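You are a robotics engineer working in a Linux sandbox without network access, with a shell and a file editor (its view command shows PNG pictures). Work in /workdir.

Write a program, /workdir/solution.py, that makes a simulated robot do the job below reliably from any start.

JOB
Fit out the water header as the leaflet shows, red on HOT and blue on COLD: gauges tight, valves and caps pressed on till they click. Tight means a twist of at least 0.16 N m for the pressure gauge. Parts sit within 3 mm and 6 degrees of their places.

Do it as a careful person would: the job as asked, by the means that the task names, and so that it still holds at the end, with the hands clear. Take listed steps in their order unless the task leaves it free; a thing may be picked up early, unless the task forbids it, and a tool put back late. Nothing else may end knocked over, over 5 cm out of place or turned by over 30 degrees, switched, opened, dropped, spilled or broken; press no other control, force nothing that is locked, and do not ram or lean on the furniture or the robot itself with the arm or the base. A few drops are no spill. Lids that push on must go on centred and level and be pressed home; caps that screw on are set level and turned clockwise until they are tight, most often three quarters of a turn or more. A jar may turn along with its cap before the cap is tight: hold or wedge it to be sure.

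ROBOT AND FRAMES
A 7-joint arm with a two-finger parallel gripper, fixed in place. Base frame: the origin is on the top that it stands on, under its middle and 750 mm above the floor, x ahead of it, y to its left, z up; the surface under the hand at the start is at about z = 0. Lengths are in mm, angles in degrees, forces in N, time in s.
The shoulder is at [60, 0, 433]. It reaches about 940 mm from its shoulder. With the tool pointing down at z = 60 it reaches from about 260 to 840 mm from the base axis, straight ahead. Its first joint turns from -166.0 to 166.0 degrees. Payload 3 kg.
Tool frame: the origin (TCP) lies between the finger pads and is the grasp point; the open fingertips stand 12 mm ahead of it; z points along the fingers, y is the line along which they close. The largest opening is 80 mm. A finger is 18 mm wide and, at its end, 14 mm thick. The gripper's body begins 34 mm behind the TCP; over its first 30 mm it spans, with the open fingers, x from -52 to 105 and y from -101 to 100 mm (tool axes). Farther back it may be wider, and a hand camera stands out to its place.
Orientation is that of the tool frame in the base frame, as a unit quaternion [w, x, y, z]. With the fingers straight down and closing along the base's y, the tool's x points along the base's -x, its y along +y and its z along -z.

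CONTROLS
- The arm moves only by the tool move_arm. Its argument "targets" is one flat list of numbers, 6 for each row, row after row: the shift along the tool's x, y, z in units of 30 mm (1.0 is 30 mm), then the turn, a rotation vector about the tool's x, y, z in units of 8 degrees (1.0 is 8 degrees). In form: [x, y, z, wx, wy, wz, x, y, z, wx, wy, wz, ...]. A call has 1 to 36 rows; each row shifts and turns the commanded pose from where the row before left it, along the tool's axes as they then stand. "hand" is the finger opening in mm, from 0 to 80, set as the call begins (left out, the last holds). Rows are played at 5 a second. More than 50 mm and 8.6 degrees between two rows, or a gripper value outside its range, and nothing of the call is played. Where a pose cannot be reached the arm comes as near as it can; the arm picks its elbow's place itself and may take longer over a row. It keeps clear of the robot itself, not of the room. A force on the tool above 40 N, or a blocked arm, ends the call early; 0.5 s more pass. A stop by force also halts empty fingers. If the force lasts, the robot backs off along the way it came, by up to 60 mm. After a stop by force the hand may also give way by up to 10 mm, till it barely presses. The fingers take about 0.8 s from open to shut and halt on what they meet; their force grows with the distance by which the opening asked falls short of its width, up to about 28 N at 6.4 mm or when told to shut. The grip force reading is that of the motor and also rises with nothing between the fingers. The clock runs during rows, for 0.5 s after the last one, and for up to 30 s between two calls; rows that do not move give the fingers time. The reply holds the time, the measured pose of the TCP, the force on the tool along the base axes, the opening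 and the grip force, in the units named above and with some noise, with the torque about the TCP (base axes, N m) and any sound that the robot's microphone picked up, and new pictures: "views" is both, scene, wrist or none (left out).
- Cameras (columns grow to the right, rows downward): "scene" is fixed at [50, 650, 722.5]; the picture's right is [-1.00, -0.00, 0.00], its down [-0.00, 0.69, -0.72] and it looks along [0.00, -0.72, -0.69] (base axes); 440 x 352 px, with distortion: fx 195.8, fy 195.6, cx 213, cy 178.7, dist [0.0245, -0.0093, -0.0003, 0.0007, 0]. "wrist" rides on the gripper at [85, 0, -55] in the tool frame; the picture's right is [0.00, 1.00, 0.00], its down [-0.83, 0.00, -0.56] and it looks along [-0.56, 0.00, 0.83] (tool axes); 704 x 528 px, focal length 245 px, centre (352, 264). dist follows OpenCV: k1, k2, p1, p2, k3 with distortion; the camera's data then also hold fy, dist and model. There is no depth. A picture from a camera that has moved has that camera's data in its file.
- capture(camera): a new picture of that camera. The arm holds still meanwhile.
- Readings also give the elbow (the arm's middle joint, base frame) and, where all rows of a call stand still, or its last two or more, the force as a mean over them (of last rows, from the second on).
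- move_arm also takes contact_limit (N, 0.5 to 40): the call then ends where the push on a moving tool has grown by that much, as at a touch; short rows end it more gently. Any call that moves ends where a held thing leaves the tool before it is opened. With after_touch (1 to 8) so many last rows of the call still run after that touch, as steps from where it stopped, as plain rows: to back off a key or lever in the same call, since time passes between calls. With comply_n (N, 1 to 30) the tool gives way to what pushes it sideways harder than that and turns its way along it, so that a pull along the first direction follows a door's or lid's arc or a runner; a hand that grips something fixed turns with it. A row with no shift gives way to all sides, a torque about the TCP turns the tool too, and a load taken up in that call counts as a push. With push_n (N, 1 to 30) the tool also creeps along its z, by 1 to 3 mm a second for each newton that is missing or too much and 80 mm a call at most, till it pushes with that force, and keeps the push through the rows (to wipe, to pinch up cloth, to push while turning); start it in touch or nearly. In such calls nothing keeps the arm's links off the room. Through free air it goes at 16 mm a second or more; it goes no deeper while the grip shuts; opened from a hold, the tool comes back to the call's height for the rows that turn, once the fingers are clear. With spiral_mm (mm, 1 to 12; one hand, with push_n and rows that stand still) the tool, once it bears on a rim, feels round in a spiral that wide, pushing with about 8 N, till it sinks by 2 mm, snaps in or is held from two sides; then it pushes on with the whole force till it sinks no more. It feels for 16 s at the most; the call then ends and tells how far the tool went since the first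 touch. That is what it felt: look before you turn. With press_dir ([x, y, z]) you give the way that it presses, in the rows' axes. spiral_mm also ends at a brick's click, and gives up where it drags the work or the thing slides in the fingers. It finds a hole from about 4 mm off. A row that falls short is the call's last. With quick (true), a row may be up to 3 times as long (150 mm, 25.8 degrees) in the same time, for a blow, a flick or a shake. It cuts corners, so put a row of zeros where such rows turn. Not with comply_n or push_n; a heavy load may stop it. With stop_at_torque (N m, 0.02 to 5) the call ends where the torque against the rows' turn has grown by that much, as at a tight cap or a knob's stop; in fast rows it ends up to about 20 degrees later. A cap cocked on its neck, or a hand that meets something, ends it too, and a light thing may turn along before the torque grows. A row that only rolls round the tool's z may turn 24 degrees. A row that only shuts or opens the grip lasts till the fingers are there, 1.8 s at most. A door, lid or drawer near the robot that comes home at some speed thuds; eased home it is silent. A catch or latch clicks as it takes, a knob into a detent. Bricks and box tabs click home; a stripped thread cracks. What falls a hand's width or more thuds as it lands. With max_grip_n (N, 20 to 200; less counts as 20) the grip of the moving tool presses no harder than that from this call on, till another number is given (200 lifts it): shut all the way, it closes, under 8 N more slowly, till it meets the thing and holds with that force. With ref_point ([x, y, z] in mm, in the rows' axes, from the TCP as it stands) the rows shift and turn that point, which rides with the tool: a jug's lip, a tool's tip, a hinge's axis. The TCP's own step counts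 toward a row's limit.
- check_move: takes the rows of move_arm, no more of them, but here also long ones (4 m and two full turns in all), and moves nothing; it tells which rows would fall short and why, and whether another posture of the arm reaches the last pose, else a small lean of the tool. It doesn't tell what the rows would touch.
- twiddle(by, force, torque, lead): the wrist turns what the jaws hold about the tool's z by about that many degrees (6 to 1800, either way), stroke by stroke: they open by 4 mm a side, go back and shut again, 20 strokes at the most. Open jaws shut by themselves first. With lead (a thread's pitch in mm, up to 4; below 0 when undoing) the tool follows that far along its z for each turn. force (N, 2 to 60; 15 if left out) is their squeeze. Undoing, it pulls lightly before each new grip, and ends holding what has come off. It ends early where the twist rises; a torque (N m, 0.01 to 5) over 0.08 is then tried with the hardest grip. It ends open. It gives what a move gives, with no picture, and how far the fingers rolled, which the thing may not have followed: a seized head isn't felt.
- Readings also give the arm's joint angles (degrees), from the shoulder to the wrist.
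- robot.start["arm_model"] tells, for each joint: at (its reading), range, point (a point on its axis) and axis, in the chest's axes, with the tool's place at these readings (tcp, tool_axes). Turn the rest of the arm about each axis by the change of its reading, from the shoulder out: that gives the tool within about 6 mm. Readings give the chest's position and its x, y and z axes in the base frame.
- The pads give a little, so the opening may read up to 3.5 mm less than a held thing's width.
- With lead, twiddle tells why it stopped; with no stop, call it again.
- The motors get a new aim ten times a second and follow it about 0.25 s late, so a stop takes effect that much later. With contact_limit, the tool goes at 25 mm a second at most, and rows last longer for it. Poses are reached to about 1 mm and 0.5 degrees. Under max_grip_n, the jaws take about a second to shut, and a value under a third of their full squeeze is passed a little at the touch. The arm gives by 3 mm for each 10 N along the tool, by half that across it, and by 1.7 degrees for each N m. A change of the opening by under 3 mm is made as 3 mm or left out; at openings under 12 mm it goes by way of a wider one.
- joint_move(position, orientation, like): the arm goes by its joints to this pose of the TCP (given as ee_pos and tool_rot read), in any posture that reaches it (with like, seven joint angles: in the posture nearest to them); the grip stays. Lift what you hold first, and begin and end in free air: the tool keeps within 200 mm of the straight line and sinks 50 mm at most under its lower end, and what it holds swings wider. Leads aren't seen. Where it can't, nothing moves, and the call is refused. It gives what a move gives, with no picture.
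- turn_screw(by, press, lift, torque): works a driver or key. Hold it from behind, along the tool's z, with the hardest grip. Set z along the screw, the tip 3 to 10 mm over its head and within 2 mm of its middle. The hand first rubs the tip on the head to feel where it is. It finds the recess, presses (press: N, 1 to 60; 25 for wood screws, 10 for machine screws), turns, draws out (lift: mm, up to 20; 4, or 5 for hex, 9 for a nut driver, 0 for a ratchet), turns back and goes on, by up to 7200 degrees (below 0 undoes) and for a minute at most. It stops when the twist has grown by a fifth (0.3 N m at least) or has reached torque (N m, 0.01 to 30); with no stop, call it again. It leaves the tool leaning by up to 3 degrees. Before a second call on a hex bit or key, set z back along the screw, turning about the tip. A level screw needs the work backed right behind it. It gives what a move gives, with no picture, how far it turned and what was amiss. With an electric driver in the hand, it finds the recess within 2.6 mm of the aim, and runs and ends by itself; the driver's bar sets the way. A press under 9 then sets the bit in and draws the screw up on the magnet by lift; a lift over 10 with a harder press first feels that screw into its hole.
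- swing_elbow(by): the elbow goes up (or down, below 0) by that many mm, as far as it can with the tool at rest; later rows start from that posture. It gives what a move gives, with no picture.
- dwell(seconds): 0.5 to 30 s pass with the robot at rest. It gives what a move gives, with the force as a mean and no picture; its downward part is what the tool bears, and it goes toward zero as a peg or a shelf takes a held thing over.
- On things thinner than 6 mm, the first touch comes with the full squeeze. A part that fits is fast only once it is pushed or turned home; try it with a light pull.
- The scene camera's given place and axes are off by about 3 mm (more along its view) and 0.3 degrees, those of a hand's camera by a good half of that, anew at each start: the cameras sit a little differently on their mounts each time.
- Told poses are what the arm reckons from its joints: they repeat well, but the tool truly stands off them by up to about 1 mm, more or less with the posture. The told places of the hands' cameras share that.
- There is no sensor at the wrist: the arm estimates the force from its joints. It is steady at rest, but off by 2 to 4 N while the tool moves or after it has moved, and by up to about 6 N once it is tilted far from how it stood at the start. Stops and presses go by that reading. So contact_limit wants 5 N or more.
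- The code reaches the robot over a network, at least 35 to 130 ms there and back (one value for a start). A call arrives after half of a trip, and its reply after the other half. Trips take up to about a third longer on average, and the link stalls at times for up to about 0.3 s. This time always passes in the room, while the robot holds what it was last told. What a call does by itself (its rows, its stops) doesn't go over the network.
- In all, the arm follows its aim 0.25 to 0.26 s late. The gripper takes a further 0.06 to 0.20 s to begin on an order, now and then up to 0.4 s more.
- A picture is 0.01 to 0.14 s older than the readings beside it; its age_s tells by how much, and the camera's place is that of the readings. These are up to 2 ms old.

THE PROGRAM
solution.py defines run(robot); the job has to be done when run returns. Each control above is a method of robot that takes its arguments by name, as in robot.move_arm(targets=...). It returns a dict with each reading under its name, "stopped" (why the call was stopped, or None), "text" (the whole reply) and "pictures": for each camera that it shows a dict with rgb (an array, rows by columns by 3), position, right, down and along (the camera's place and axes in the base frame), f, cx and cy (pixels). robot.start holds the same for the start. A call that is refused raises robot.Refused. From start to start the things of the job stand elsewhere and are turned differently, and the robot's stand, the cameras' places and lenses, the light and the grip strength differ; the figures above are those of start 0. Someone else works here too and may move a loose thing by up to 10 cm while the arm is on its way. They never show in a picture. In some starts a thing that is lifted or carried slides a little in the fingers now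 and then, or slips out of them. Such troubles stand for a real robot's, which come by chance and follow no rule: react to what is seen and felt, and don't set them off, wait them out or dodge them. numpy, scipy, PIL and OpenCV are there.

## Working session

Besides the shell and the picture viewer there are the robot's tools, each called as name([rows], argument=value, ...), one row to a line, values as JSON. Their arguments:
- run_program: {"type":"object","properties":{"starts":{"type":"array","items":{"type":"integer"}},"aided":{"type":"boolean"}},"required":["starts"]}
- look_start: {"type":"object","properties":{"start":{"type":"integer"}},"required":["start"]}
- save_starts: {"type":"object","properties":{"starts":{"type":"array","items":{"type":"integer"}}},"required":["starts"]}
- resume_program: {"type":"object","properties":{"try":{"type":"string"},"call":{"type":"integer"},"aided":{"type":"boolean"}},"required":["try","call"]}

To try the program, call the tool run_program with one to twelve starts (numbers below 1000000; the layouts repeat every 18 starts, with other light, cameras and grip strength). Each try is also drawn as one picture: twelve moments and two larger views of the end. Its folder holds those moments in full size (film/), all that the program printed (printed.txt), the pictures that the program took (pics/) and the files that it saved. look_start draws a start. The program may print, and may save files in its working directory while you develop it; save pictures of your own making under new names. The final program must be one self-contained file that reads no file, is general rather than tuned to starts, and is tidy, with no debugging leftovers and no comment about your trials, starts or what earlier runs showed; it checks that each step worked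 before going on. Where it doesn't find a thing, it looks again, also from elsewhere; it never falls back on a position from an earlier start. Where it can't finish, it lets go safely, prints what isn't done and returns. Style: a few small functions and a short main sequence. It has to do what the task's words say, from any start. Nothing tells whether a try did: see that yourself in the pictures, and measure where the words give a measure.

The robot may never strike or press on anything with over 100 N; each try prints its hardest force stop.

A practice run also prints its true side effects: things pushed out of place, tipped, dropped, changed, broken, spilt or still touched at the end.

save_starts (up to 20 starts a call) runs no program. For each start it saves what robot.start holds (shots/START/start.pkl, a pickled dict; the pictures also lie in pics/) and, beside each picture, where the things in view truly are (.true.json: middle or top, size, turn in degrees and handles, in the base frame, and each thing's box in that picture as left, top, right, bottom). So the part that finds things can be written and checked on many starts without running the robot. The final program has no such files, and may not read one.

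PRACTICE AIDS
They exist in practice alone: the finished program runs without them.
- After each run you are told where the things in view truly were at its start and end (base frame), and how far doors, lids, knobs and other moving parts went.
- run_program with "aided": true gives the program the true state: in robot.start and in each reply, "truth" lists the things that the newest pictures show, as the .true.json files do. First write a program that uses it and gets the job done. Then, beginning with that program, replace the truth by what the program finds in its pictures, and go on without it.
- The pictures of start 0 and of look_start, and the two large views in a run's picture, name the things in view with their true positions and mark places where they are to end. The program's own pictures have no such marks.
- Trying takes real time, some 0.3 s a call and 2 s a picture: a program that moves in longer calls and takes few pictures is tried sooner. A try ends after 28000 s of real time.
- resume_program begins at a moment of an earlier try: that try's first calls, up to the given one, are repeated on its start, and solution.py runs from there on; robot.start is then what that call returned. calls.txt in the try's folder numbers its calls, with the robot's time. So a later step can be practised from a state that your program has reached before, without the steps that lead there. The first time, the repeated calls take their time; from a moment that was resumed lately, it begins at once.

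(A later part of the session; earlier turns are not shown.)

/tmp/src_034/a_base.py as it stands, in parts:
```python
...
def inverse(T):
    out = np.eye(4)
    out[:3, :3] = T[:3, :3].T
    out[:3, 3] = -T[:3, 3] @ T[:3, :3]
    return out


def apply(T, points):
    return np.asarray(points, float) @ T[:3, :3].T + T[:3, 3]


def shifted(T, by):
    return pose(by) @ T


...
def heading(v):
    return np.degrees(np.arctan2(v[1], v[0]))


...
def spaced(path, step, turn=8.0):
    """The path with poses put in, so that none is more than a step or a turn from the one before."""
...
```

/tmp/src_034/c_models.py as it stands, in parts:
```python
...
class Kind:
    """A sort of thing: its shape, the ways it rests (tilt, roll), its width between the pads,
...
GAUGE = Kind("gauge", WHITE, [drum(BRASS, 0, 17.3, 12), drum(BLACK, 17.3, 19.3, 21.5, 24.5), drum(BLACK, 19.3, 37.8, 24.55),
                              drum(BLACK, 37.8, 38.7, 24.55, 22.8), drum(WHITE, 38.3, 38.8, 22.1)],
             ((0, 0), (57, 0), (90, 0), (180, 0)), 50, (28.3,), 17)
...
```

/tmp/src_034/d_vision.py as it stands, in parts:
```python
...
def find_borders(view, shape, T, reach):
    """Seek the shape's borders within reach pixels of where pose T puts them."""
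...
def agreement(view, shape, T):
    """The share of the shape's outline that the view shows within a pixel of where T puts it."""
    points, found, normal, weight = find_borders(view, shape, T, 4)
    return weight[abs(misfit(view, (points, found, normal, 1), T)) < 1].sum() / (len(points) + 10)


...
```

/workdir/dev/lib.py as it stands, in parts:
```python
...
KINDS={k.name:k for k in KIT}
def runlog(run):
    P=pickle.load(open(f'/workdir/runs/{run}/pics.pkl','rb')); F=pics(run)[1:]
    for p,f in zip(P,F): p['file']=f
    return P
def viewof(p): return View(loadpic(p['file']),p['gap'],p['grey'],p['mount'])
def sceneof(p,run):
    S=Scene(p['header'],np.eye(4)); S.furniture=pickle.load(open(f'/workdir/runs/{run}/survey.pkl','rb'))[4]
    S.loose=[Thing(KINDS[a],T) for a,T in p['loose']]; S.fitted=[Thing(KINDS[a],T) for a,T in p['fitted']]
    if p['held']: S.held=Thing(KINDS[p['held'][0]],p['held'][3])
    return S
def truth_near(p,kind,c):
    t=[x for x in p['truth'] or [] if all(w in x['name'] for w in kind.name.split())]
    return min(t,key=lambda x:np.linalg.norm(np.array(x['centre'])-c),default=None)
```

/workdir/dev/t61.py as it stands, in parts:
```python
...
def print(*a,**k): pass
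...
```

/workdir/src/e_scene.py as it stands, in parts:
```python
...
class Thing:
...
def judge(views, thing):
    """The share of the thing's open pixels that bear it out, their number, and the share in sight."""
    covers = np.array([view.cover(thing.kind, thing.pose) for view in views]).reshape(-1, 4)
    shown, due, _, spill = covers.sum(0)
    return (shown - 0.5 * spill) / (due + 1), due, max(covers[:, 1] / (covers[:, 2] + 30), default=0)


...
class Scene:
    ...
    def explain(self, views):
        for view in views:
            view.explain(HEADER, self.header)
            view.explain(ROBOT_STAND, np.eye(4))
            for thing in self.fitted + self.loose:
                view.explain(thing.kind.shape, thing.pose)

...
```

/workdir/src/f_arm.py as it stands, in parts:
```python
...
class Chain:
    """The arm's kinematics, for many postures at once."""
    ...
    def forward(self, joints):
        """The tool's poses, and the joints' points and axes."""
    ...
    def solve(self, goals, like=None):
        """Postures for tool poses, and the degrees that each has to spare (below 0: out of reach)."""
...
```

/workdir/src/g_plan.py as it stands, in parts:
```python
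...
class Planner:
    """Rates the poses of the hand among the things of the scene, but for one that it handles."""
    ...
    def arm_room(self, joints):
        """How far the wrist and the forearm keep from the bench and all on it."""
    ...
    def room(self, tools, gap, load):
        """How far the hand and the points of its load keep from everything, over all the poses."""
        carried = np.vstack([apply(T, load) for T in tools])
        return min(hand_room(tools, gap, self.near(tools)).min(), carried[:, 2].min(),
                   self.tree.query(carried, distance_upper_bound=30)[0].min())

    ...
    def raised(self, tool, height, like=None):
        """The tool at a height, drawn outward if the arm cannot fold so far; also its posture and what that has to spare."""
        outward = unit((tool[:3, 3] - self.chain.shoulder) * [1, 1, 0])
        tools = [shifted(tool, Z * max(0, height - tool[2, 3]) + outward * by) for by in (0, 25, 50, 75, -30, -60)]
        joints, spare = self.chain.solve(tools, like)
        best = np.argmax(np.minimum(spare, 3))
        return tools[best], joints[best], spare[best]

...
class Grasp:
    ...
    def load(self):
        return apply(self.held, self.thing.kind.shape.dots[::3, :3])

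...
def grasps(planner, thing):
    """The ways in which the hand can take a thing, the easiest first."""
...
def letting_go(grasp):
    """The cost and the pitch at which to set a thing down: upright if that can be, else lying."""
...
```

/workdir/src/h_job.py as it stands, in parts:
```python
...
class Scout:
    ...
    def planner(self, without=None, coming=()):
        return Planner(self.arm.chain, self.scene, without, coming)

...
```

```bash
cd /workdir && for n in 1001 1002 1003 1011; do echo == $n; grep -v '^ ' runs/037_start$n/log.txt | cut -c1-150 | awk '!s[$0]++' | head -60; done
```

```text
== 1001
header [452.87 170.26] -45.01800541281805 missing {}
clear cap [179.54 -99.84  13.56] (16.5, 43.97688393470209, 0, 0, 2.5, 10, 0)
CHAOS drop cap [ 141.47 -130.93   97.71]
Making room: the part slipped out of the fingers.
clear cap [ -75.98 -214.04   13.54] (16.5, 335.28318858772576, -45, 0, 0, 18, 0)
CHAOS drop cap [ -21.11 -207.77   99.28]
take gauge on HOT [ 190.06 -224.54   19.22] 0 [ 28. 343.   0.   0.   0.  18.   0.] 0.0 True
MOVED gauge [ 428.39 -122.89   19.22]
take gauge on HOT [ 240.15 -266.15   19.42] 0 [28. 45.  0.  0.  0. 18.  0.] 0.0 True
CHAOS drop gauge [ 188.62 -248.2   122.73]
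The gauge on HOT: the part slipped out of the fingers.
take gauge on HOT [-301.26 -166.98   19.44] 0 [ 28.  42. -30.   0.   0.  10.   0.] 10.7 False
take gauge on HOT [ 355.68 -305.14   19.4 ] 0 [ 28. -61.   0.   0.   0.  18.   0.] 0.0 True
take gauge on COLD [ 207.88 -362.76   19.42] 180 [28. 31. 30.  0.  0. 18.  0.] 13.6 False
take gauge on COLD [ 294.78 -345.39   24.62] 90 [28. 30. 30.  0.  0. 18.  0.] 8.6 False
MOVED gauge [ 416.93 -282.39   24.62]
take gauge on COLD [ 302.64 -330.16   21.4 ] 57 [28. 43. 15.  0.  0. 18.  0.] 6.0 False
take gauge on COLD [ 314.98 -324.6    19.4 ] 0 [ 28. -96.   0.   0.   0.  18.   0.] 0.0 True
take red valve on HOT outlet 1 [-484.35   -6.53   16.15] 89 [  48. -165.  -45.    0.    0.   18.    0.] 8.0 False
take red valve on HOT outlet 1 [ 353.84 -303.93   28.5 ] 0 [ 48. 318.   0.   0.   0.  18.   0.] 0.0 True
take red valve on HOT outlet 2 [-257.03   60.54   13.91] 90 [ 52.  86. -15.   0.   0.  18.   0.] 14.0 False
take red valve on HOT outlet 2 [ 295.15 -304.97   13.71] 90 [ 48. -90. -45.   0.   0.  18.   0.] 8.0 False
take red valve on HOT outlet 2 [ 355.38 -324.88   28.5 ] 0 [ 48. 260.   0.   0.   0.  18.   0.] 0.0 True
take red valve on HOT outlet 3 [ -24.07 -132.57   14.34] 91 [ 28.  68. -15.   0.   2.  10.   0.] 18.9 False
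take red valve on HOT outlet 3 [ 295.16 -304.4    13.67] 90 [ 48.  89. -45.   0.   0.  18.   0.] 8.0 False
take red valve on HOT outlet 3 [ 355.31 -324.46   28.5 ] 0 [ 48. 319.   0.   0.   0.  18.   0.] 0.0 True
The red valve on HOT outlet 3: the part slipped out of the fingers.
take red valve on HOT outlet 3 [ 333.93 -359.08   13.74] 90 [48.  1. 30.  0.  0. 18.  0.] 10.7 False
take red valve on HOT outlet 3 [ 334.62 -345.53   28.5 ] 0 [ 48. 296.   0.   0.   0.  18.   0.] 0.0 True
MOVED red valve [ 445.   -310.67   28.5 ]
take red valve on HOT outlet 3 [ 336.35 -340.38   28.88] 0 [ 48. 304.   0.   0.   0.  18.   0.] 0.0 True
take blue valve on COLD outlet 1 [  97.64 -229.91   14.14] 91 [ 48. 101. -45.   0.   0.  18.   0.] 8.3 False
take blue valve on COLD outlet 1 [ 354.9  -304.91   28.5 ] 0 [ 48. 319.   0.   0.   0.  18.   0.] 1.1 True
take blue valve on COLD outlet 2 [ 312.16 -137.16   12.79] 90 [ 52. 321.   0.   0.   0.  18.   0.] 10.7 False
take blue valve on COLD outlet 2 [ 297.36 -204.02   13.7 ] 90 [ 48. 108. -45.   0.   0.  18.   0.] 8.1 False
take blue valve on COLD outlet 2 [ 295.53 -204.41   28.5 ] 0 [ 48. 274.   0.   0.   0.  18.   0.] 0.2 True
take blue valve on COLD outlet 3 [504.03 -91.81  12.18] 89 [52. 43.  0.  0.  0. 18.  0.] 10.8 False
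The blue valve on COLD outlet 3: the part slipped out of the fingers.
take blue valve on COLD outlet 3 [494.8  -94.45  13.59] 89 [52. 47.  0.  0.  0. 18.  0.] 10.8 False
take blue valve on COLD outlet 3 [ 295.47 -206.02   13.69] 90 [ 48.  46. -45.   0.   0.  18.   0.] 8.0 False
MOVED blue valve [ 516.01 -184.37   13.69]
take blue valve on COLD outlet 3 [ 284.96 -205.75   15.04] 88 [ 48.  48. -45.   0.   0.  18.   0.] 8.0 False
take blue valve on COLD outlet 3 [ 295.4 -204.8   28.5] 0 [ 48. 274.   0.   0.   0.  18.   0.] 0.0 True
take red stub on HOT outlet 1 [-302.03  -46.17   45.11] 0 [ 69. 384.   0.   0.   0.  18.   0.] 0.3 True
take red stub on HOT outlet 2 [-255.46  -64.37   45.11] 0 [ 69. 384.   0.   0.   0.  18.   0.] 1.6 True
CHAOS drop red stub [-215.03  -81.97  195.79]
The red stub on HOT outlet 2: the part slipped out of the fingers.
take red stub on HOT outlet 2 [-208.88  -82.57   45.11] 0 [ 69. 414. -15.   0.   0.  18.   0.] 3.2 True
clear cap [-347.92   18.28   13.59] (16.5, 27.601622129467522, 0, 0, 0, 18, 0)
clear cap [ -91.09 -154.86   13.54] (16.5, 1.2784050657279737, -15, 0, 0, 18, 0)
clear cap [ -23.87 -208.65   13.6 ] (16.5, 9.643880326276486, -30, 0, 0, 18, 0)
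clear cap [ 136.53 -107.82   13.6 ] (16.5, 57.57943122872395, 30, 0, 0, 18, 0)
MOVED cap [473.11  -2.53  13.6 ]
clear cap [ 139.13 -108.12   13.18] (11, 61.076660052431436, 30, 0, 0, 18, 0)
clear cap [ 115.53 -225.4    12.9 ] (16.5, 104.78701978091438, -45, 0, 0, 18, 0)
clear blue stub [318.57  45.68  45.04] (69, 144.13536137981924, 0, 0, 0, 18, 0)
CHAOS drop blue stub [275.55   6.46 181.97]
The red stub on HOT outlet 3: the part slipped out of the fingers.
clear blue stub [263.7    3.95  40.  ] (69, 117.21378012540984, 0, 0, 0, 18, 0)
clear blue stub [ 175.04 -185.87   40.  ] (69, 285.3995769736628, 0, 0, 0, 18, 0)
== 1002
header [ 440.76 -100.17] -89.92822849811343 missing {}
take gauge on HOT [ 446.43 -182.57   19.33] 0 [ 28. 329.   0.   0.   0.  18.   0.] 0.0 True
take gauge on COLD [-265.01 -135.99   19.47] 0 [ 28.   3. -15.   0.   0.  18.   0.] 6.9 False
take gauge on COLD [ 355.61 -184.84   19.4 ] 0 [28. 60.  0.  0.  0. 18.  0.] 0.0 True
CHAOS drop gauge [ 354.68 -184.5   120.28]
The gauge on COLD: the part slipped out of the fingers.
take gauge on COLD [ 272.83 -147.1    20.67] 57 [ 28. 298.   0.   0.   0.  18.   0.] 6.0 False
take gauge on COLD [ 334.08 -185.95   19.4 ] 0 [ 28. 233.   0.   0.   0.  18.   0.] 0.0 True
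take red valve on HOT outlet 1 [  57.33 -152.73   14.08] 90 [ 48. 329. -30.   0.   0.  18.   0.] 12.2 False
take red valve on HOT outlet 1 [ 335.46 -184.88   13.7 ] 90 [  48. -180.  -45.    0.    0.   18.    0.] 8.0 False
take red valve on HOT outlet 1 [ 335.54 -185.74   28.5 ] 0 [ 48. 290.   0.   0.   0.  18.   0.] 0.0 True
take red valve on HOT outlet 2 [ -40.24 -169.26   13.6 ] 90 [  5.  21. -30.   0.   0.  18.   0.] 15.0 False
take red valve on HOT outlet 2 [ 333.8  -184.39   13.66] 90 [  48. -167.  -45.    0.    0.   18.    0.] 8.0 False
take red valve on HOT outlet 2 [ 335.64 -185.43   28.5 ] 0 [ 48. 290.   0.   0.   0.  18.   0.] 0.0 True
take red valve on HOT outlet 3 [-277.71   87.29   14.87] 91 [ 28. 183. -15.   0.   0.  18.   0.] 16.4 False
take red valve on HOT outlet 3 [ 336.16 -184.71   13.7 ] 90 [  48. -180.  -45.    0.    0.   18.    0.] 8.0 False
take red valve on HOT outlet 3 [ 335.57 -185.31   28.5 ] 0 [ 48. 291.   0.   0.   0.  18.   0.] 0.0 True
take blue valve on COLD outlet 1 [ 290.73 -351.44   13.05] 90 [ 48.  -3. -45.   0.   0.  18.   0.] 8.0 False
take blue valve on COLD outlet 1 [ 335.07 -225.25   28.5 ] 0 [ 48. 229. -15.   0.   0.  18.   0.] 2.9 True
take blue valve on COLD outlet 2 [542.24  66.83  13.67] 90 [ 52. 321.   0.   0.   0.  18.   0.] 10.7 False
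take blue valve on COLD outlet 2 [ 355.33 -182.86   13.7 ] 90 [  48. -179.  -45.    0.    0.   18.    0.] 8.0 False
MOVED blue valve [ 258.35 -455.73   13.7 ]
take blue valve on COLD outlet 2 [ 347.65 -182.75   13.67] 90 [ 50. 179. -45.   0.   0.  18.   0.] 8.3 False
take blue valve on COLD outlet 2 [ 334.78 -185.75   28.5 ] 0 [ 48. 231.   0.   0.   0.  18.   0.] 1.7 True
take blue valve on COLD outlet 3 [311.14  60.34  13.8 ] 90 [50. 61. 15.  0.  0. 18.  0.] 13.0 False
take blue valve on COLD outlet 3 [ 356.33 -245.68   13.7 ] 90 [ 48.  44. -45.   0.   0.  18.   0.] 8.0 False
take blue valve on COLD outlet 3 [ 354.95 -243.86   28.5 ] 0 [ 48. 274.   0.   0.   0.  18.   0.] 0.4 True
take red stub on HOT outlet 1 [-250.4    -4.69   45.02] 0 [ 69. 405.   0.   0.   0.  18.   0.] 0.0 True
take red stub on HOT outlet 2 [-300.4    -4.65   44.92] 0 [ 69. 375.   0.   0.   0.  18.   0.] 0.0 True
take red stub on HOT outlet 3 [-200.4    -4.73   45.12] 0 [ 69. 375.   0.   0.   0.  18.   0.] 0.1 True
take blue stub on COLD outlet 1 [311.33 -18.66  45.07] 0 [ 69. 403. -15.   0.   0.  18.   0.] 2.9 True
CHAOS drop blue stub [263.03 -51.45 179.16]
The blue stub on COLD outlet 1: the part slipped out of the fingers.
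take blue stub on COLD outlet 1 [361.31 -20.16  45.08] 0 [ 69. 403. -15.   0.   0.  18.   0.] 2.9 True
clear cap [ 189.44 -116.59   13.6 ] (16.5, 13.974055876624075, 15, 0, 0, 18, 0)
clear blue stub [411.28 -21.67  45.08] (69, 388.34819153036216, 0, 0, 0, 18, 0)
clear cap [ 334.79 -244.76   13.6 ] (16.5, 45.60601996103527, 0, 0, 0, 18, 0)
CHAOS drop cap [ 325.5  -242.91  101.13]
Making room: the part slipped out of the fingers.
take blue stub on COLD outlet 2 [ 435.29 -344.41   40.  ] 0 [ 69. 212.   0.   0.   0.  18.   0.] 2.0 True
clear cap [ -33.42 -250.95   13.49] (16.5, 328.2352032490481, -45, 0, 0, 18, 0)
CHAOS drop cap [  -7.9  -235.05  133.07]
The blue stub on COLD outlet 3: the part slipped out of the fingers.
clear cap [ 372.85 -332.91   13.6 ] (16.5, 68.367570435914, 0, 0, 0, 18, 0)
MOVED cap [ 108.32 -473.43   13.6 ]
clear cap [ 373.08 -334.24   12.9 ] (16.5, 23.617344836587158, 0, 0, 0, 18, 0)
clear cap [ 375.5  -324.87   12.9 ] (16.5, 30.423078946390966, -45, 0, 0, 18, 0)
clear cap [ 375.05 -324.23   13.6 ] (16.5, 37.67516409573803, 0, 0, 0, 18, 0)
MOVED cap [ 117.01 -475.62   13.6 ]
clear cap [ 380.26 -330.42   13.66] (16.5, 40.112121264849605, 0, 0, 0, 18, 0)
clear cap [ 375.19 -324.64   13.6 ] (16.5, 44.146475613716646, 0, 0, 0, 18, 0)
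clear cap [ 375.11 -324.23   13.6 ] (16.5, 45.72690275439664, 0, 0, 0, 18, 0)
clear cap [ 375.09 -324.21   13.6 ] (16.5, 45.07815792923489, 0, 0, 0, 18, 0)
clear cap [ 374.71 -324.59   13.6 ] (16.5, 46.6185134386456, 0, 0, 0, 18, 0)
clear cap [ 374.3  -324.32   13.6 ] (16.5, 44.22635201020484, 0, 0, 0, 18, 0)
clear cap [ 375.4  -324.15   13.6 ] (16.5, 46.228644388543344, 0, 0, 0, 18, 0)
clear cap [ 375.18 -323.92   13.6 ] (16.5, 46.86786651200951, 0, 0, 0, 18, 0)
The blue stub on COLD outlet 3: no blue stub could be brought upright into the hand.
clear cap [ 374.84 -324.05   13.6 ] (16.5, 44.514461994199415, 0, 0, 0, 18, 0)
clear cap [ 374.52 -324.59   13.6 ] (16.5, 43.47845230102739, 0, 0, 0, 18, 0)
== 1003
header [523.81  97.89] -44.97195719560315 missing {}
take gauge on HOT [-319.2    79.23   19.28] 0 [28. 30.  0.  0.  0. 18.  0.] 0.0 True
CHAOS drop gauge [-292.39   59.24  146.92]
The gauge on HOT: the part slipped out of the fingers.
take gauge on HOT [410.12  73.86  19.5 ] 0 [ 28. 178. -15.   0.   0.  18.   0.] 12.1 False
take gauge on HOT [ 155.86 -345.89   19.4 ] 0 [28. 75.  0.  0.  0. 18.  0.] 0.0 True
clear red valve [-201.24   82.95   11.2 ] (50, 57.98011767552178, -15, 0, 0, 18, 0)
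clear red stub [-280.22   -6.1    44.94] (69, 148.83310985243938, 0, 0, 0, 18, 0)
clear red stub [-230.23   -7.14   44.97] (69, 148.83310985243938, 0, 0, 0, 18, 0)
CHAOS drop red stub [-191.64  -33.54  154.81]
The gauge on COLD: the part slipped out of the fingers.
clear cap [-417.17   45.24   13.57] (16.5, 103.16218569368165, 0, 0, 0, 18, 0)
MOVED cap [260.66 424.73  13.57]
clear cap [-367.33   59.28   13.6 ] (16.5, 44.58443309210629, 0, 0, 0, 18, 0)
MOVED cap [305.85 399.44  13.6 ]
clear cap [-344.79   65.12   13.59] (16.5, 45.96517663239326, 0, 0, 0, 18, 0)
CHAOS drop cap [-324.71   51.07  131.15]
clear red stub [-180.24   -8.18   45.01] (69, 148.83310985243938, 0, 0, 0, 18, 0)
clear cap [-349.19  -45.13   13.6 ] (16.5, 192.48777123074208, 0, 0, 0, 18, 0)
MOVED cap [244.88 312.76  13.6 ]
clear cap [-350.62  -46.22   12.7 ] (16.5, 46.95143670984597, 0, 0, 0, 18, 0)
clear cap [-295.77  -99.53   13.56] (16.5, -9.5010516048928, -15, 0, 0, 18, 0)
CHAOS drop cap [-272.42 -105.22   81.37]
clear red stub [-181.87  -91.23    7.88] (11, 6.880656211034509, -15, 0, 0, 18, 0)
clear red valve [-460.14 -122.04   14.28] (5, -135.92276748865126, 0, 0, 0, 18, 0)
clear red valve [-154.72 -171.26   14.02] (48.5, -56.03256937353624, -45, 0, 0, 18, 0)
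clear cap [   1.96 -182.8    13.63] (16.5, 82.71468985159707, -15, 0, 0, 18, 0)
clear cap [-554.76 -205.53   12.97] (16.5, 229.71157040189428, 0, 0, 0, 18, 0)
MOVED cap [-13.91 344.57  12.97]
clear red stub [ 114.49 -204.63   40.  ] (69, 125.06755742404656, 0, 0, 0, 18, 0)
clear red stub [  94.66 -205.23   40.  ] (69, 290.8404207987279, 0, 0, 0, 18, 0)
clear red stub [  94.29 -204.45   40.  ] (69, 133.79717888241362, 0, 0, 0, 18, 0)
clear red stub [  94.98 -204.74   40.  ] (69, 282.75269794896803, 0, 0, 0, 18, 0)
clear red stub [  93.97 -204.33   40.  ] (69, 374.16053048997657, 0, 0, 0, 18, 0)
clear red stub [  94.51 -205.67   40.  ] (69, 453.2046583933126, 0, 0, 0, 18, 0)
clear red stub [  94.56 -204.55   40.  ] (69, 292.5136040406086, 0, 0, 0, 18, 0)
clear red stub [  94.68 -205.1    40.  ] (69, 281.8449949590123, 0, 0, 0, 18, 0)
clear red stub [  94.5 -204.5   40. ] (69, 280.6727444650396, 0, 0, 0, 18, 0)
The gauge on COLD: no gauge could be brought upright into the hand.
clear red stub [  94.12 -203.96   40.  ] (69, 282.559887830271, 0, 0, 0, 18, 0)
clear red stub [  93.38 -204.21   40.  ] (69, 446.99870687697864, 0, 0, 0, 18, 0)
clear red stub [  94.62 -205.17   40.  ] (69, 285.196956927011, 0, 0, 0, 18, 0)
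clear red stub [  93.71 -204.58   40.  ] (69, 445.6714736744313, 0, 0, 0, 18, 0)
clear red stub [  95.12 -205.6    40.  ] (69, 280.62373935848257, 0, 0, 0, 18, 0)
clear red stub [  93.81 -203.8    40.  ] (69, 284.28645798896684, 0, 0, 0, 18, 0)
clear red stub [ 128.66 -233.63    7.83] (69, -83.84507032601793, 0, 0, 0, 18, 0)
clear red stub [  94.4  -204.23    7.87] (69, -74.69084969420472, 0, 0, 0, 18, 0)
clear red stub [  95.05 -204.94    7.86] (69, -74.9654242629052, 0, 0, 0, 18, 0)
clear red stub [  94.62 -204.67    7.82] (69, -74.93102511249674, 0, 0, 0, 18, 0)
clear red stub [  94.85 -204.78    7.85] (69, -75.08643604088157, 0, 0, 0, 18, 0)
clear red stub [  95.11 -204.39    7.86] (69, -75.09699244575238, 0, 0, 0, 18, 0)
clear red stub [  95.09 -204.79    7.82] (69, -74.77352819017732, 0, 0, 0, 18, 0)
clear red stub [  94.37 -204.75    7.87] (69, -74.38918731809326, 0, 0, 0, 18, 0)
clear red stub [  94.67 -204.65    7.87] (69, -75.07320382134392, 0, 0, 0, 18, 0)
clear red stub [  95.12 -204.65    7.83] (69, -75.19212272707038, 0, 0, 0, 18, 0)
MOVED red stub [ 446.47 -114.13    7.83]
clear red stub [  98.71 -198.44    7.58] (69, -75.15570587705312, 0, 0, 0, 18, 0)
clear red stub [  94.18 -204.96    7.83] (69, -74.71340236946723, 0, 0, 0, 18, 0)
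clear red stub [  94.59 -204.74    7.87] (69, -74.46639859301791, 0, 0, 0, 18, 0)
clear red stub [  95.26 -205.05    7.86] (69, -74.4883791222722, 0, 0, 0, 18, 0)
== 1011
header [199.74 440.77] -0.0538362030499141 missing {}
take gauge on HOT [360.87  83.94  19.41] 0 [ 28. 122.   0.   0.   0.  18.   0.] 2.7 True
CHAOS drop gauge [343.58  68.76 138.18]
The gauge on HOT: the part slipped out of the fingers.
take gauge on HOT [-459.83 -156.12   19.38] 0 [ 28. 124. -30.   0.   0.  18.   0.] 7.0 False
The gauge on HOT: no clear way for the hand.
take gauge on HOT [-459.83 -156.12   19.38] 0 [ 28. 304.  30.   0.   0.  18.   0.] 7.0 False
take gauge on HOT [-459.83 -156.12   19.38] 0 [ 28.  94. -30.   0.   0.  18.   0.] 7.2 False
take gauge on HOT [-459.83 -156.12   19.38] 0 [ 28.  64. -45.   0.   0.  18.   0.] 8.0 False
take gauge on HOT [ 174.81 -285.76   19.4 ] 0 [28. 59.  0.  0.  0. 18.  0.] 0.7 True
take gauge on COLD [285.91  33.95  24.61] 90 [28. 81.  0. 16. -2. 10.  0.] 20.6 False
MOVED gauge [485.69 474.46  24.61]
take gauge on COLD [291.93  35.55  20.79] 57 [ 28.  77. -15.   0.  -2.  10.   0.] 18.4 False
MOVED gauge [491.7  476.05  20.79]
take gauge on COLD [286.62  34.65  24.6 ] 90 [28. 82.  0. 16. -2. 10.  0.] 20.6 False
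MOVED gauge [486.39 475.15  24.6 ]
take gauge on COLD [292.54  35.28  20.82] 57 [ 28.  78. -15.   8.  -2.  10.   0.] 18.0 False
MOVED gauge [492.31 475.78  20.82]
take gauge on COLD [255.6   52.17  20.82] 57 [ 28.  79. -15.   0.   0.  24. -10.] 19.8 False
MOVED gauge [455.39 492.7   20.82]
take gauge on COLD [262.16  41.81  24.64] 90 [ 28. 112. -15.   8.   0.  24.  30.] 31.8 False
MOVED gauge [461.94 482.34  24.64]
REFUSED [  7.  -5.   0. 152. -17.  36. -68.]
clear blue stub [269.62   8.81  44.94] (69, 513.6030838849422, 0, 0, 0, 18, 0)
clear blue stub [318.65  -1.03  44.92] (69, 513.6030838849422, 0, 0, 0, 18, 0)
clear blue stub [367.67 -10.86  44.9 ] (69, 513.6030838849422, 0, 0, 0, 18, 0)
clear cap [ 295.84 -123.55   13.58] (16.5, 162.76956449436616, 0, 0, 0, 18, 0)
clear cap [ 361.42 -129.91   13.59] (16.5, 24.301584662268304, 0, 0, 0, 18, 0)
CHAOS drop cap [ 341.58 -134.7    75.74]
The gauge on COLD: the part slipped out of the fingers.
clear cap [ 341.7  -135.35   13.6 ] (16.5, 48.74958768992534, 0, 0, 0, 18, 0)
CHAOS drop cap [ 311.05 -142.11  112.19]
clear cap [ 310.91 -141.24   13.6 ] (16.5, 84.68917272390654, 0, 0, 0, 18, 0)
clear cap [ 266.28 -105.52   13.6 ] (11, 173.83511527074842, 30, 0, 0, 18, 0)
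clear cap [ 133.37 -129.85   13.55] (16.5, 88.67389296436079, 0, 0, 0, 18, 0)
clear cap [ 314.26 -104.49   13.6 ] (16.5, -1.916143218608997, 0, 0, 0, 18, 0)
clear cap [ 316.57 -104.99   13.6 ] (16.5, -7.666756370915565, 0, 0, 0, 18, 0)
clear cap [ 316.02 -104.79   13.6 ] (16.5, -17.857843449255807, 0, 0, 0, 18, 0)
clear cap [ 316.49 -105.39   13.6 ] (16.5, -19.72052588033207, 0, 0, 0, 18, 0)
clear cap [ 315.62 -105.02   13.6 ] (16.5, -24.596025107514023, 0, 0, 0, 18, 0)
clear cap [ 316.81 -105.19   13.6 ] (16.5, -13.590908156164899, 0, 0, 0, 18, 0)
clear cap [ 315.54 -104.93   13.6 ] (16.5, -16.13756518564039, 0, 0, 0, 18, 0)
clear cap [ 316.24 -104.68   13.6 ] (16.5, -13.692945781026093, 0, 0, 0, 18, 0)
clear cap [ 316.28 -104.77   13.6 ] (16.5, -11.073388256999282, 0, 0, 0, 18, 0)
clear cap [ 316.79 -104.85   13.6 ] (16.5, -20.532481246381877, 0, 0, 0, 18, 0)
The gauge on COLD: no gauge could be brought upright into the hand.
clear cap [ 316.02 -105.     13.6 ] (16.5, -10.818348579013376, 0, 0, 0, 18, 0)
clear cap [ 315.26 -105.21   13.6 ] (16.5, -8.897221206181941, 0, 0, 0, 18, 0)
clear cap [ 316.34 -105.05   13.6 ] (16.5, -19.05354190933493, 0, 0, 0, 18, 0)
clear cap [ 316.32 -104.92   13.6 ] (16.5, -20.28342790044436, 0, 0, 0, 18, 0)
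clear cap [ 316.47 -105.37   13.6 ] (16.5, -24.792056290175402, 0, 0, 0, 18, 0)
clear cap [ 316.78 -105.12   13.6 ] (16.5, -19.77364996308072, 0, 0, 0, 18, 0)
clear cap [ 316.22 -105.06   13.6 ] (16.5, -10.52374110306807, 0, 0, 0, 18, 0)
clear cap [ 316.15 -104.98   13.6 ] (16.5, -19.634171176656036, 0, 0, 0, 18, 0)
clear cap [ 316.48 -104.34   13.6 ] (16.5, -19.61901670663779, 0, 0, 0, 18, 0)
clear cap [ 316.31 -105.46   13.6 ] (16.5, -17.56180324133728, 0, 0, 0, 18, 0)
clear cap [ 263.9  -100.81   13.6 ] (11, 175.02569373668334, 30, 0, 0, 18, 0)
clear blue valve [ 476.98 -114.32   12.79] (51.5, 67.8383932262262, 0, 0, 0, 18, 0)
clear blue valve [ 455.49 -125.76   13.67] (48.5, 104.3170441067158, -45, 0, 0, 18, 0)
MOVED blue valve [655.11 314.58  13.67]
```

```bash
cd /workdir && cat > dev/t80.py <<'E'
exec(open('/workdir/dev/lib.py').read())
import time
class Fake(Handler):
    def __init__(s,S):
        s.scene=S; s.failed=[]; s.parked=[]; s.weighed=[]
        class A: pass
        s.arm=A(); s.arm.chain=Chain(pickle.load(open('/workdir/shots/0/start.pkl','rb')))
if __name__=='__main__':
  for run,name in (('037_start1001','red stub'),('037_start1002','blue stub'),('037_start1003','gauge')):
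    P=runlog(run); p=P[-3]; S=sceneof(p,run); F=Fake(S)
    for t in S.loose:
        if t.kind.name==name:
            c=apply(inverse(S.header),t.centre)
            G=grasps(F.planner(t),t)
            print(run,name,c,round(t.tilt),round(heading((inverse(S.header)@t.pose)[:,2])),len(G),[(np.round(g.way),round(g.cost,1),letting_go(g)) for g in G[:3]], truth_near(p,t.kind,t.centre))
E
OMP_NUM_THREADS=1 python3 dev/t80.py
```

```text
037_start1001 red stub [-156.26   69.47    7.9 ] 90 -107 1 [(array([ 11.,  28.,   8.,   0.,   0.,  24., -30.]), np.float64(23.3), (inf, 0))] {'name': 'red pipe stub', 'centre': [390.0, 329.0, 8.0], 'size': [16.0, 16.0, 80.0], 'yaw': 118.0, 'tilt': 90, 'foot_top_z': [-3.0, 19.0]}
037_start1002 blue stub [209.47 -15.74  25.96] 90 168 7 [(array([11., 78., 15.,  0.,  0., 24., 10.]), np.float64(13.1), (inf, 0)), (array([ 11., 258., -15.,   0.,   0.,  24., -10.]), np.float64(15.1), (inf, 0)), (array([11., 78.,  8.,  0.,  0., 24., 10.]), np.float64(15.4), (inf, 0))] {'name': 'blue pipe stub', 'centre': [424.0, -310.0, 26.0], 'size': [16.0, 16.0, 80.0], 'yaw': 168.0, 'tilt': 90, 'foot_top_z': [15.0, 37.0]}
037_start1003 gauge [-278.39  125.72   19.4 ] 180 -96 5 [(array([ 28., 403.,  15.,   0.,   0.,  18.,   0.]), np.float32(3.3), (inf, 0)), (array([ 28., 418.,  15.,   0.,   0.,  18.,   0.]), np.float32(6.0), (inf, 0)), (array([ 28., 403.,   0.,   0.,   0.,  18.,   0.]), np.float32(6.8), (inf, 0))] None
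```

```bash
cd /workdir && cat > dev/t81.py <<'E'
exec(open('/workdir/dev/lib.py').read())
import re
for run in sorted(glob.glob('/workdir/runs/03[0-7]_*')):
    run=run.split('/')[-1]
    try: P=runlog(run)
    except Exception as e: continue
    for i,(p,q) in enumerate(zip(P,P[1:])):
        if not p['loose'] or not q['loose']: continue
        for a,T in q['loose']:
            t=Thing(KINDS[a],T)
            if t.kind is GAUGE and t.tilt>20 and not any(np.allclose(T,U) for _,U in p['loose']) and not p['held']:
                v=viewof(p); S=sceneof(q,run); S.loose=[x for x in S.loose if not np.allclose(x.pose,T)]; S.explain([v])
                pts,found,normal,w=find_borders(v,GAUGE.shape,T,4)
                brass=Kind('b',BRASS,[GAUGE.shape.pieces[0]],())
                print(run,i+1,apply(inverse(S.header),t.centre).round(),round(t.tilt),'dist',round(np.linalg.norm(v.camera[:3,3]-t.centre)),'judge',np.round(judge([v],t),2),'agree',round(agreement(v,GAUGE.shape,T),2))
E
OMP_NUM_THREADS=1 python3 dev/t81.py
```

```text
037_start1001 18 [ 208. -363.   19.] 180 dist 322 judge [   0.87 1850.      1.02] agree 0.89
037_start1001 26 [ 303. -330.   21.] 57 dist 151 judge [   0.84 6526.      1.02] agree 0.78
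037_start1002 20 [ 273. -147.   21.] 57 dist 348 judge [   0.88 1118.      0.99] agree 0.76
037_start1003 14 [-278.  126.   19.] 180 dist 352 judge [   0.91 1023.      1.02] agree 0.71
037_start1011 19 [286.  34.  25.] 90 dist 384 judge [  0.67 458.     0.52] agree 0.12
037_start1011 25 [292.  36.  21.] 57 dist 149 judge [   0.92 3052.      0.59] agree 0.13
037_start1011 32 [287.  35.  25.] 90 dist 384 judge [  0.66 488.     0.54] agree 0.13
037_start1011 33 [293.  35.  21.] 57 dist 148 judge [   0.93 3176.      0.6 ] agree 0.15
037_start1011 34 [256.  52.  21.] 57 dist 171 judge [   0.65 1735.      0.45] agree 0.02
037_start1011 35 [262.  42.  25.] 90 dist 156 judge [   0.65 3181.      0.64] agree 0.05
```

View /workdir/runs/037_start1011/film.png

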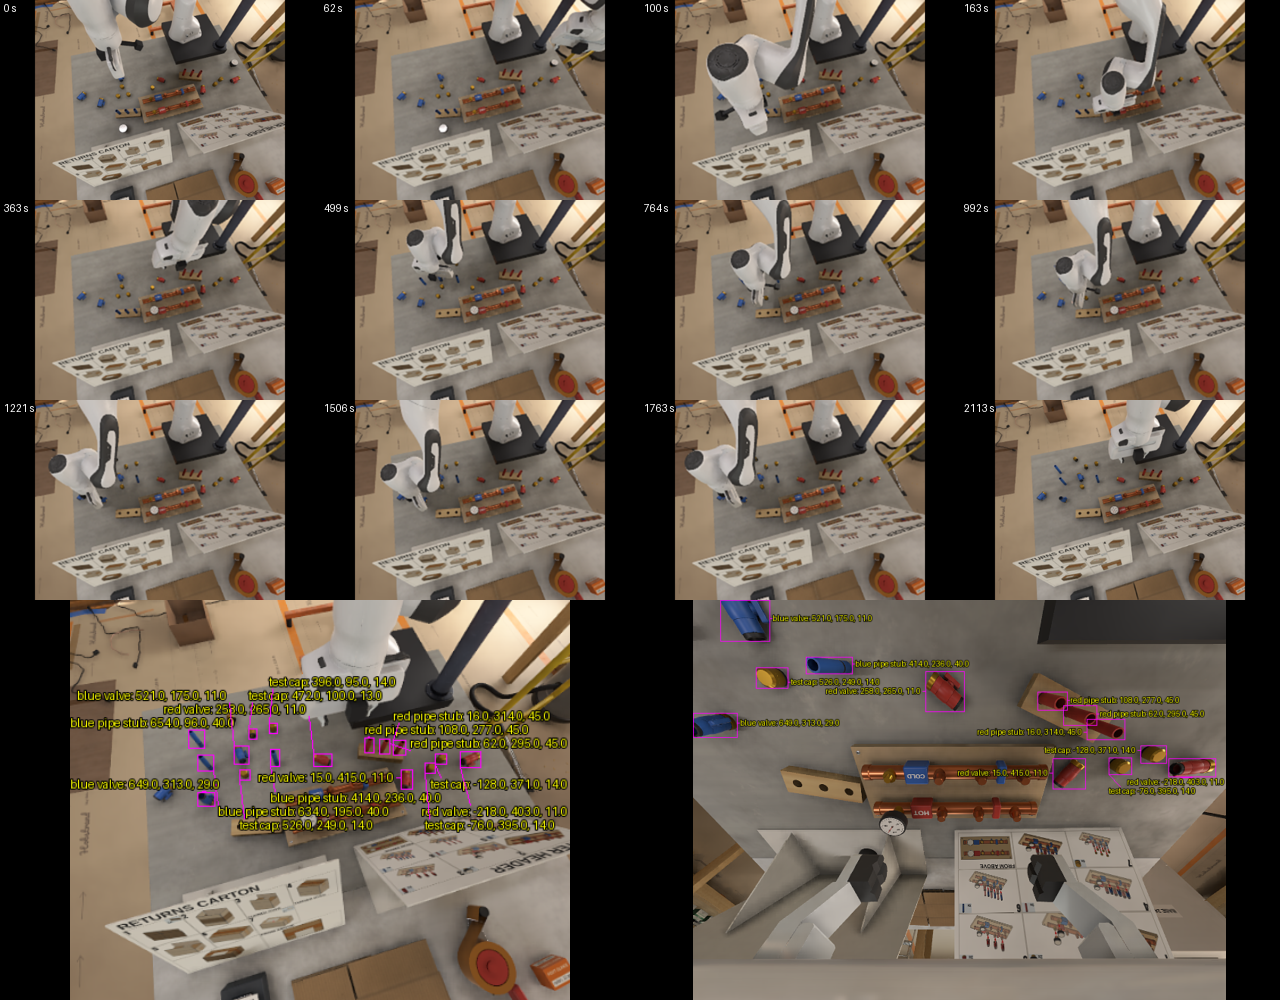

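```bash
cd /workdir && grep -n -B3 -A6 'no clear way' runs/037_start1011/log.txt | cut -c1-220 | head -50
```

```text
76- #69 move_arm {} t 106.1 p [420.4 -54.6 270.3] F [-1.4, 0.5, 1.3] gap 80.2 j [  35   29    0  104   -7   37 -149]  
77- #70 picture 19
78-take gauge on HOT [-459.83 -156.12   19.38] 0 [ 28. 124. -30.   0.   0.  18.   0.] 7.0 False
79:The gauge on HOT: no clear way for the hand.
80- #71 move_arm {} t 108.3 p [420.3 -55.3 309.9] F [-0.7, 0.2, 1.6] gap 80.2 j [  34   26    1  104   -7   42 -150]  
81-take gauge on HOT [-459.83 -156.12   19.38] 0 [ 28. 304.  30.   0.   0.  18.   0.] 7.0 False
82:The gauge on HOT: no clear way for the hand.
83- #72 move_arm {} t 110.1 p [420.3 -54.9 350. ] F [-1.2, 1.0, 1.0] gap 80.2 j [  34   23    2  102   -7   46 -150]  
84-take gauge on HOT [-459.83 -156.12   19.38] 0 [ 28.  94. -30.   0.   0.  18.   0.] 7.2 False
85:The gauge on HOT: no clear way for the hand.
86- #73 move_arm {} t 112.0 p [420.6 -54.5 390.8] F [-1.7, -0.9, -0.3] gap 80.2 j [  33   20    2  100   -6   51 -151]  
87-take gauge on HOT [-459.83 -156.12   19.38] 0 [ 28.  64. -45.   0.   0.  18.   0.] 8.0 False
88- #74 move_arm {'hand': 68.0} t 113.7 p [420.5 -54.5 390.3] F [-1.8, -0.9, -0.2] gap 68.0 j [  33   20    2  100   -6   51 -151]  
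89- #75 joint_move {} t 115.8 p [188.7  81.8 310. ] F [-0.2, 0.8, 0.7] gap 68.0 j [  38   22   19  109    0   52 -101]  
90- #76 joint_move {} t 117.8 p [-73.1 105.2 264.4] F [-0.1, -0.3, 2.5] gap 68.0 j [ 46  23  34 118   6  54 -51]  
91- #77 joint_move {} t 119.7 p [-304.9   15.3  248.6] F [0.1, 0.2, 0.6] gap 68.0 j [ 52  24  50 128  14  55  -2]  
```

```bash
cd /workdir && cat > dev/t82.py <<'E'
exec(open('/workdir/dev/lib.py').read())
run='037_start1011'; P=runlog(run); p=P[19]; S=sceneof(p,run)
ch=Chain(pickle.load(open('/workdir/shots/0/start.pkl','rb')))
t=[t for t in S.loose if t.kind is GAUGE and t.tilt<5][0]
pl=Planner(ch,S); j=P[18]['joints']; start=ch.forward(np.array([j]))[0][0]
for g in grasps(Planner(ch,S,t),t)[:6]:
    goal=shifted(g.tool,Z*65); print(np.round(g.way),g.cost,ch.solve([goal]))
    for height in range(260,460,25):
        up,first,_=pl.raised(start,height,j) if height>start[2,3] else (start,j,0)
        over,last,spare=pl.raised(goal,height)
        steps=np.linspace(first,last,int(abs(last-first).max()/2)+2)
        sl=[spaced([low, high], 8)[1:] for low, high in ((start, up), (goal, over)) if (low != high)[:2, 3].any()]
        T=ch.forward(steps)[0]
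        print('  ',height,np.round(last),round(spare,1),[round(pl.room(s,80,[0*Z])) for s in sl],round(pl.room(T,80,[0*Z])),round(pl.arm_room(steps).min()),T[:,2,3].min().round())
E
OMP_NUM_THREADS=1 python3 dev/t82.py
```

```text
[ 28. 109. -30.   0.   0.  18.   0.] 2.0 (array([[ 71.17,  61.66,  57.39, 124.54, -47.35,  61.66,  55.57]]), array([24.9]))
   260 [ 72.  39.  66. 119. -21.  73.  44.] 9.8 [24] -20 22 197.0
   285 [ 71.  35.  67. 119. -17.  75.  42.] 4.5 [24] -8 11 222.0
   310 [ 74.  37.  67. 112. -17.  80.  43.] 7.5 [21] -3 15 242.0
   335 [ 73.  34.  68. 111. -14.  82.  41.] 2.9 [21] 3 6 272.0
   360 [ 73.  30.  69. 110. -11.  84.  40.] -1.6 [24] 24 -3 301.0
   385 [ 73.  27.  69. 108.  -8.  87.  39.] -5.7 [24] 24 -12 330.0
   410 [ 72.  25.  69. 106.  -6.  90.  38.] -9.5 [24] 24 -20 359.0
   435 [ 72.  23.  70. 104.  -4.  93.  37.] -12.6 [24] 24 -26 388.0
[ 28. 124. -30.   0.   0.  18.   0.] 2.0 (array([[ 73.97,  62.98,  58.6 , 122.12, -51.72,  68.76,  46.49]]), array([22.21]))
   260 [ 76.  41.  66. 116. -27.  79.  35.] 6.7 [24] -20 15 196.0
   285 [ 78.  43.  67. 110. -26.  84.  35.] 8.3 [17] -14 16 212.0
   310 [ 78.  39.  67. 109. -23.  85.  33.] 3.9 [17] -3 8 241.0
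   335 [ 77.  36.  68. 108. -20.  87.  32.] -0.5 [17] 2 -1 269.0
   360 [ 77.  33.  68. 107. -18.  90.  30.] -4.8 [17] 19 -9 298.0
   385 [ 77.  30.  69. 105. -15.  92.  29.] -8.7 [21] 24 -16 327.0
   410 [ 77.  28.  69. 103. -13.  95.  28.] -12.2 [23] 24 -24 355.0
   435 [ 77.  26.  69. 101. -11.  98.  27.] -15.2 [23] 24 -30 383.0
[ 28. 289.  30.   0.   0.  18.   0.] 2.0 (array([[  71.18,   61.64,   57.39,  124.55,  -47.32,   61.64, -124.42]]), array([24.84]))
   260 [  72.   39.   66.  119.  -21.   73. -136.] 9.8 [24] -10 22 198.0
   285 [  71.   35.   67.  119.  -17.   75. -138.] 4.4 [24] -2 11 222.0
   310 [  74.   37.   68.  112.  -17.   80. -137.] 7.4 [22] 13 15 242.0
   335 [  73.   34.   68.  111.  -14.   82. -139.] 2.9 [22] 13 6 272.0
   360 [  73.   30.   69.  110.  -11.   84. -140.] -1.6 [24] 24 -3 301.0
   385 [  73.   27.   69.  108.   -8.   87. -141.] -5.8 [24] 24 -12 330.0
   410 [  72.   25.   69.  106.   -6.   90. -142.] -9.5 [24] 24 -20 359.0
   435 [  72.   23.   70.  104.   -4.   93. -143.] -12.7 [24] 24 -26 388.0
[ 28. 304.  30.   0.   0.  18.   0.] 2.0 (array([[  73.98,   62.96,   58.6 ,  122.14,  -51.7 ,   68.74, -133.5 ]]), array([22.15]))
   260 [  76.   41.   66.  116.  -27.   79. -145.] 6.6 [24] -12 14 196.0
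   285 [  78.   42.   67.  110.  -26.   84. -145.] 8.2 [16] -6 16 212.0
   310 [  78.   39.   67.  109.  -23.   85. -147.] 3.8 [12] 12 8 241.0
   335 [  77.   36.   68.  108.  -20.   87. -148.] -0.6 [16] 15 -1 269.0
   360 [  77.   33.   68.  107.  -18.   90. -150.] -4.8 [18] 20 -9 298.0
   385 [  77.   30.   69.  105.  -15.   92. -151.] -8.8 [21] 24 -17 327.0
   410 [  77.   28.   69.  103.  -13.   95. -152.] -12.3 [24] 24 -24 355.0
   435 [  77.   26.   69.  101.  -11.   98. -153.] -15.3 [24] 24 -30 383.0
[ 28.  94. -30.   0.   0.  18.   0.] 2.162136 (array([[ 69.03,  59.18,  55.49, 128.05, -42.69,  52.64,  64.12]]), array([24.32]))
   260 [ 68.  37.  67. 123. -15.  65.  52.] 10.4 [24] -20 24 201.0
   285 [ 68.  32.  68. 123. -10.  68.  50.] 4.9 [24] -4 13 228.0
   310 [ 70.  34.  68. 117. -10.  72.  52.] 7.3 [24] 0 16 247.0
   335 [ 69.  30.  69. 116.  -7.  75.  50.] 2.2 [24] 6 5 278.0
   360 [ 69.  26.  69. 114.  -3.  78.  48.] -2.8 [24] 24 -5 308.0
   385 [ 68.  23.  70. 113.  -0.  81.  47.] -7.5 [24] 24 -14 339.0
   410 [ 67.  20.  70. 111.   2.  84.  45.] -11.7 [24] 24 -23 369.0
   435 [ 67.  17.  70. 108.   5.  87.  45.] -15.3 [24] 24 -30 399.0
[ 28.  64. -45.   0.   0.  18.   0.] 3.0 (array([[ 65.77,  57.45,  50.64, 132.06, -13.63,  39.61,  61.87]]), array([26.94]))
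   260 [ 59.  23.  65. 137.  21.  57.  47.] 5.6 [] -10 3 222.0
   285 [ 59.  24.  67. 133.  20.  60.  51.] 8.0 [24] -6 11 237.0
   310 [ 60.  26.  68. 128.  18.  64.  55.] 10.9 [24] 8 22 254.0
   335 [ 59.  21.  68. 127.  23.  68.  53.] 4.4 [24] 17 13 290.0
   360 [ 60.  24.  69. 121.  19.  70.  58.] 9.2 [24] 23 21 304.0
   385 [ 60.  20.  69. 119.  23.  74.  57.] 3.5 [24] 24 9 338.0
   410 [ 59.  16.  69. 118.  26.  78.  56.] -1.9 [24] 24 -1 371.0
   435 [152. -20. -31. 140.  29.  83.  51.] -2.7 [8] 8 -12 434.0
```

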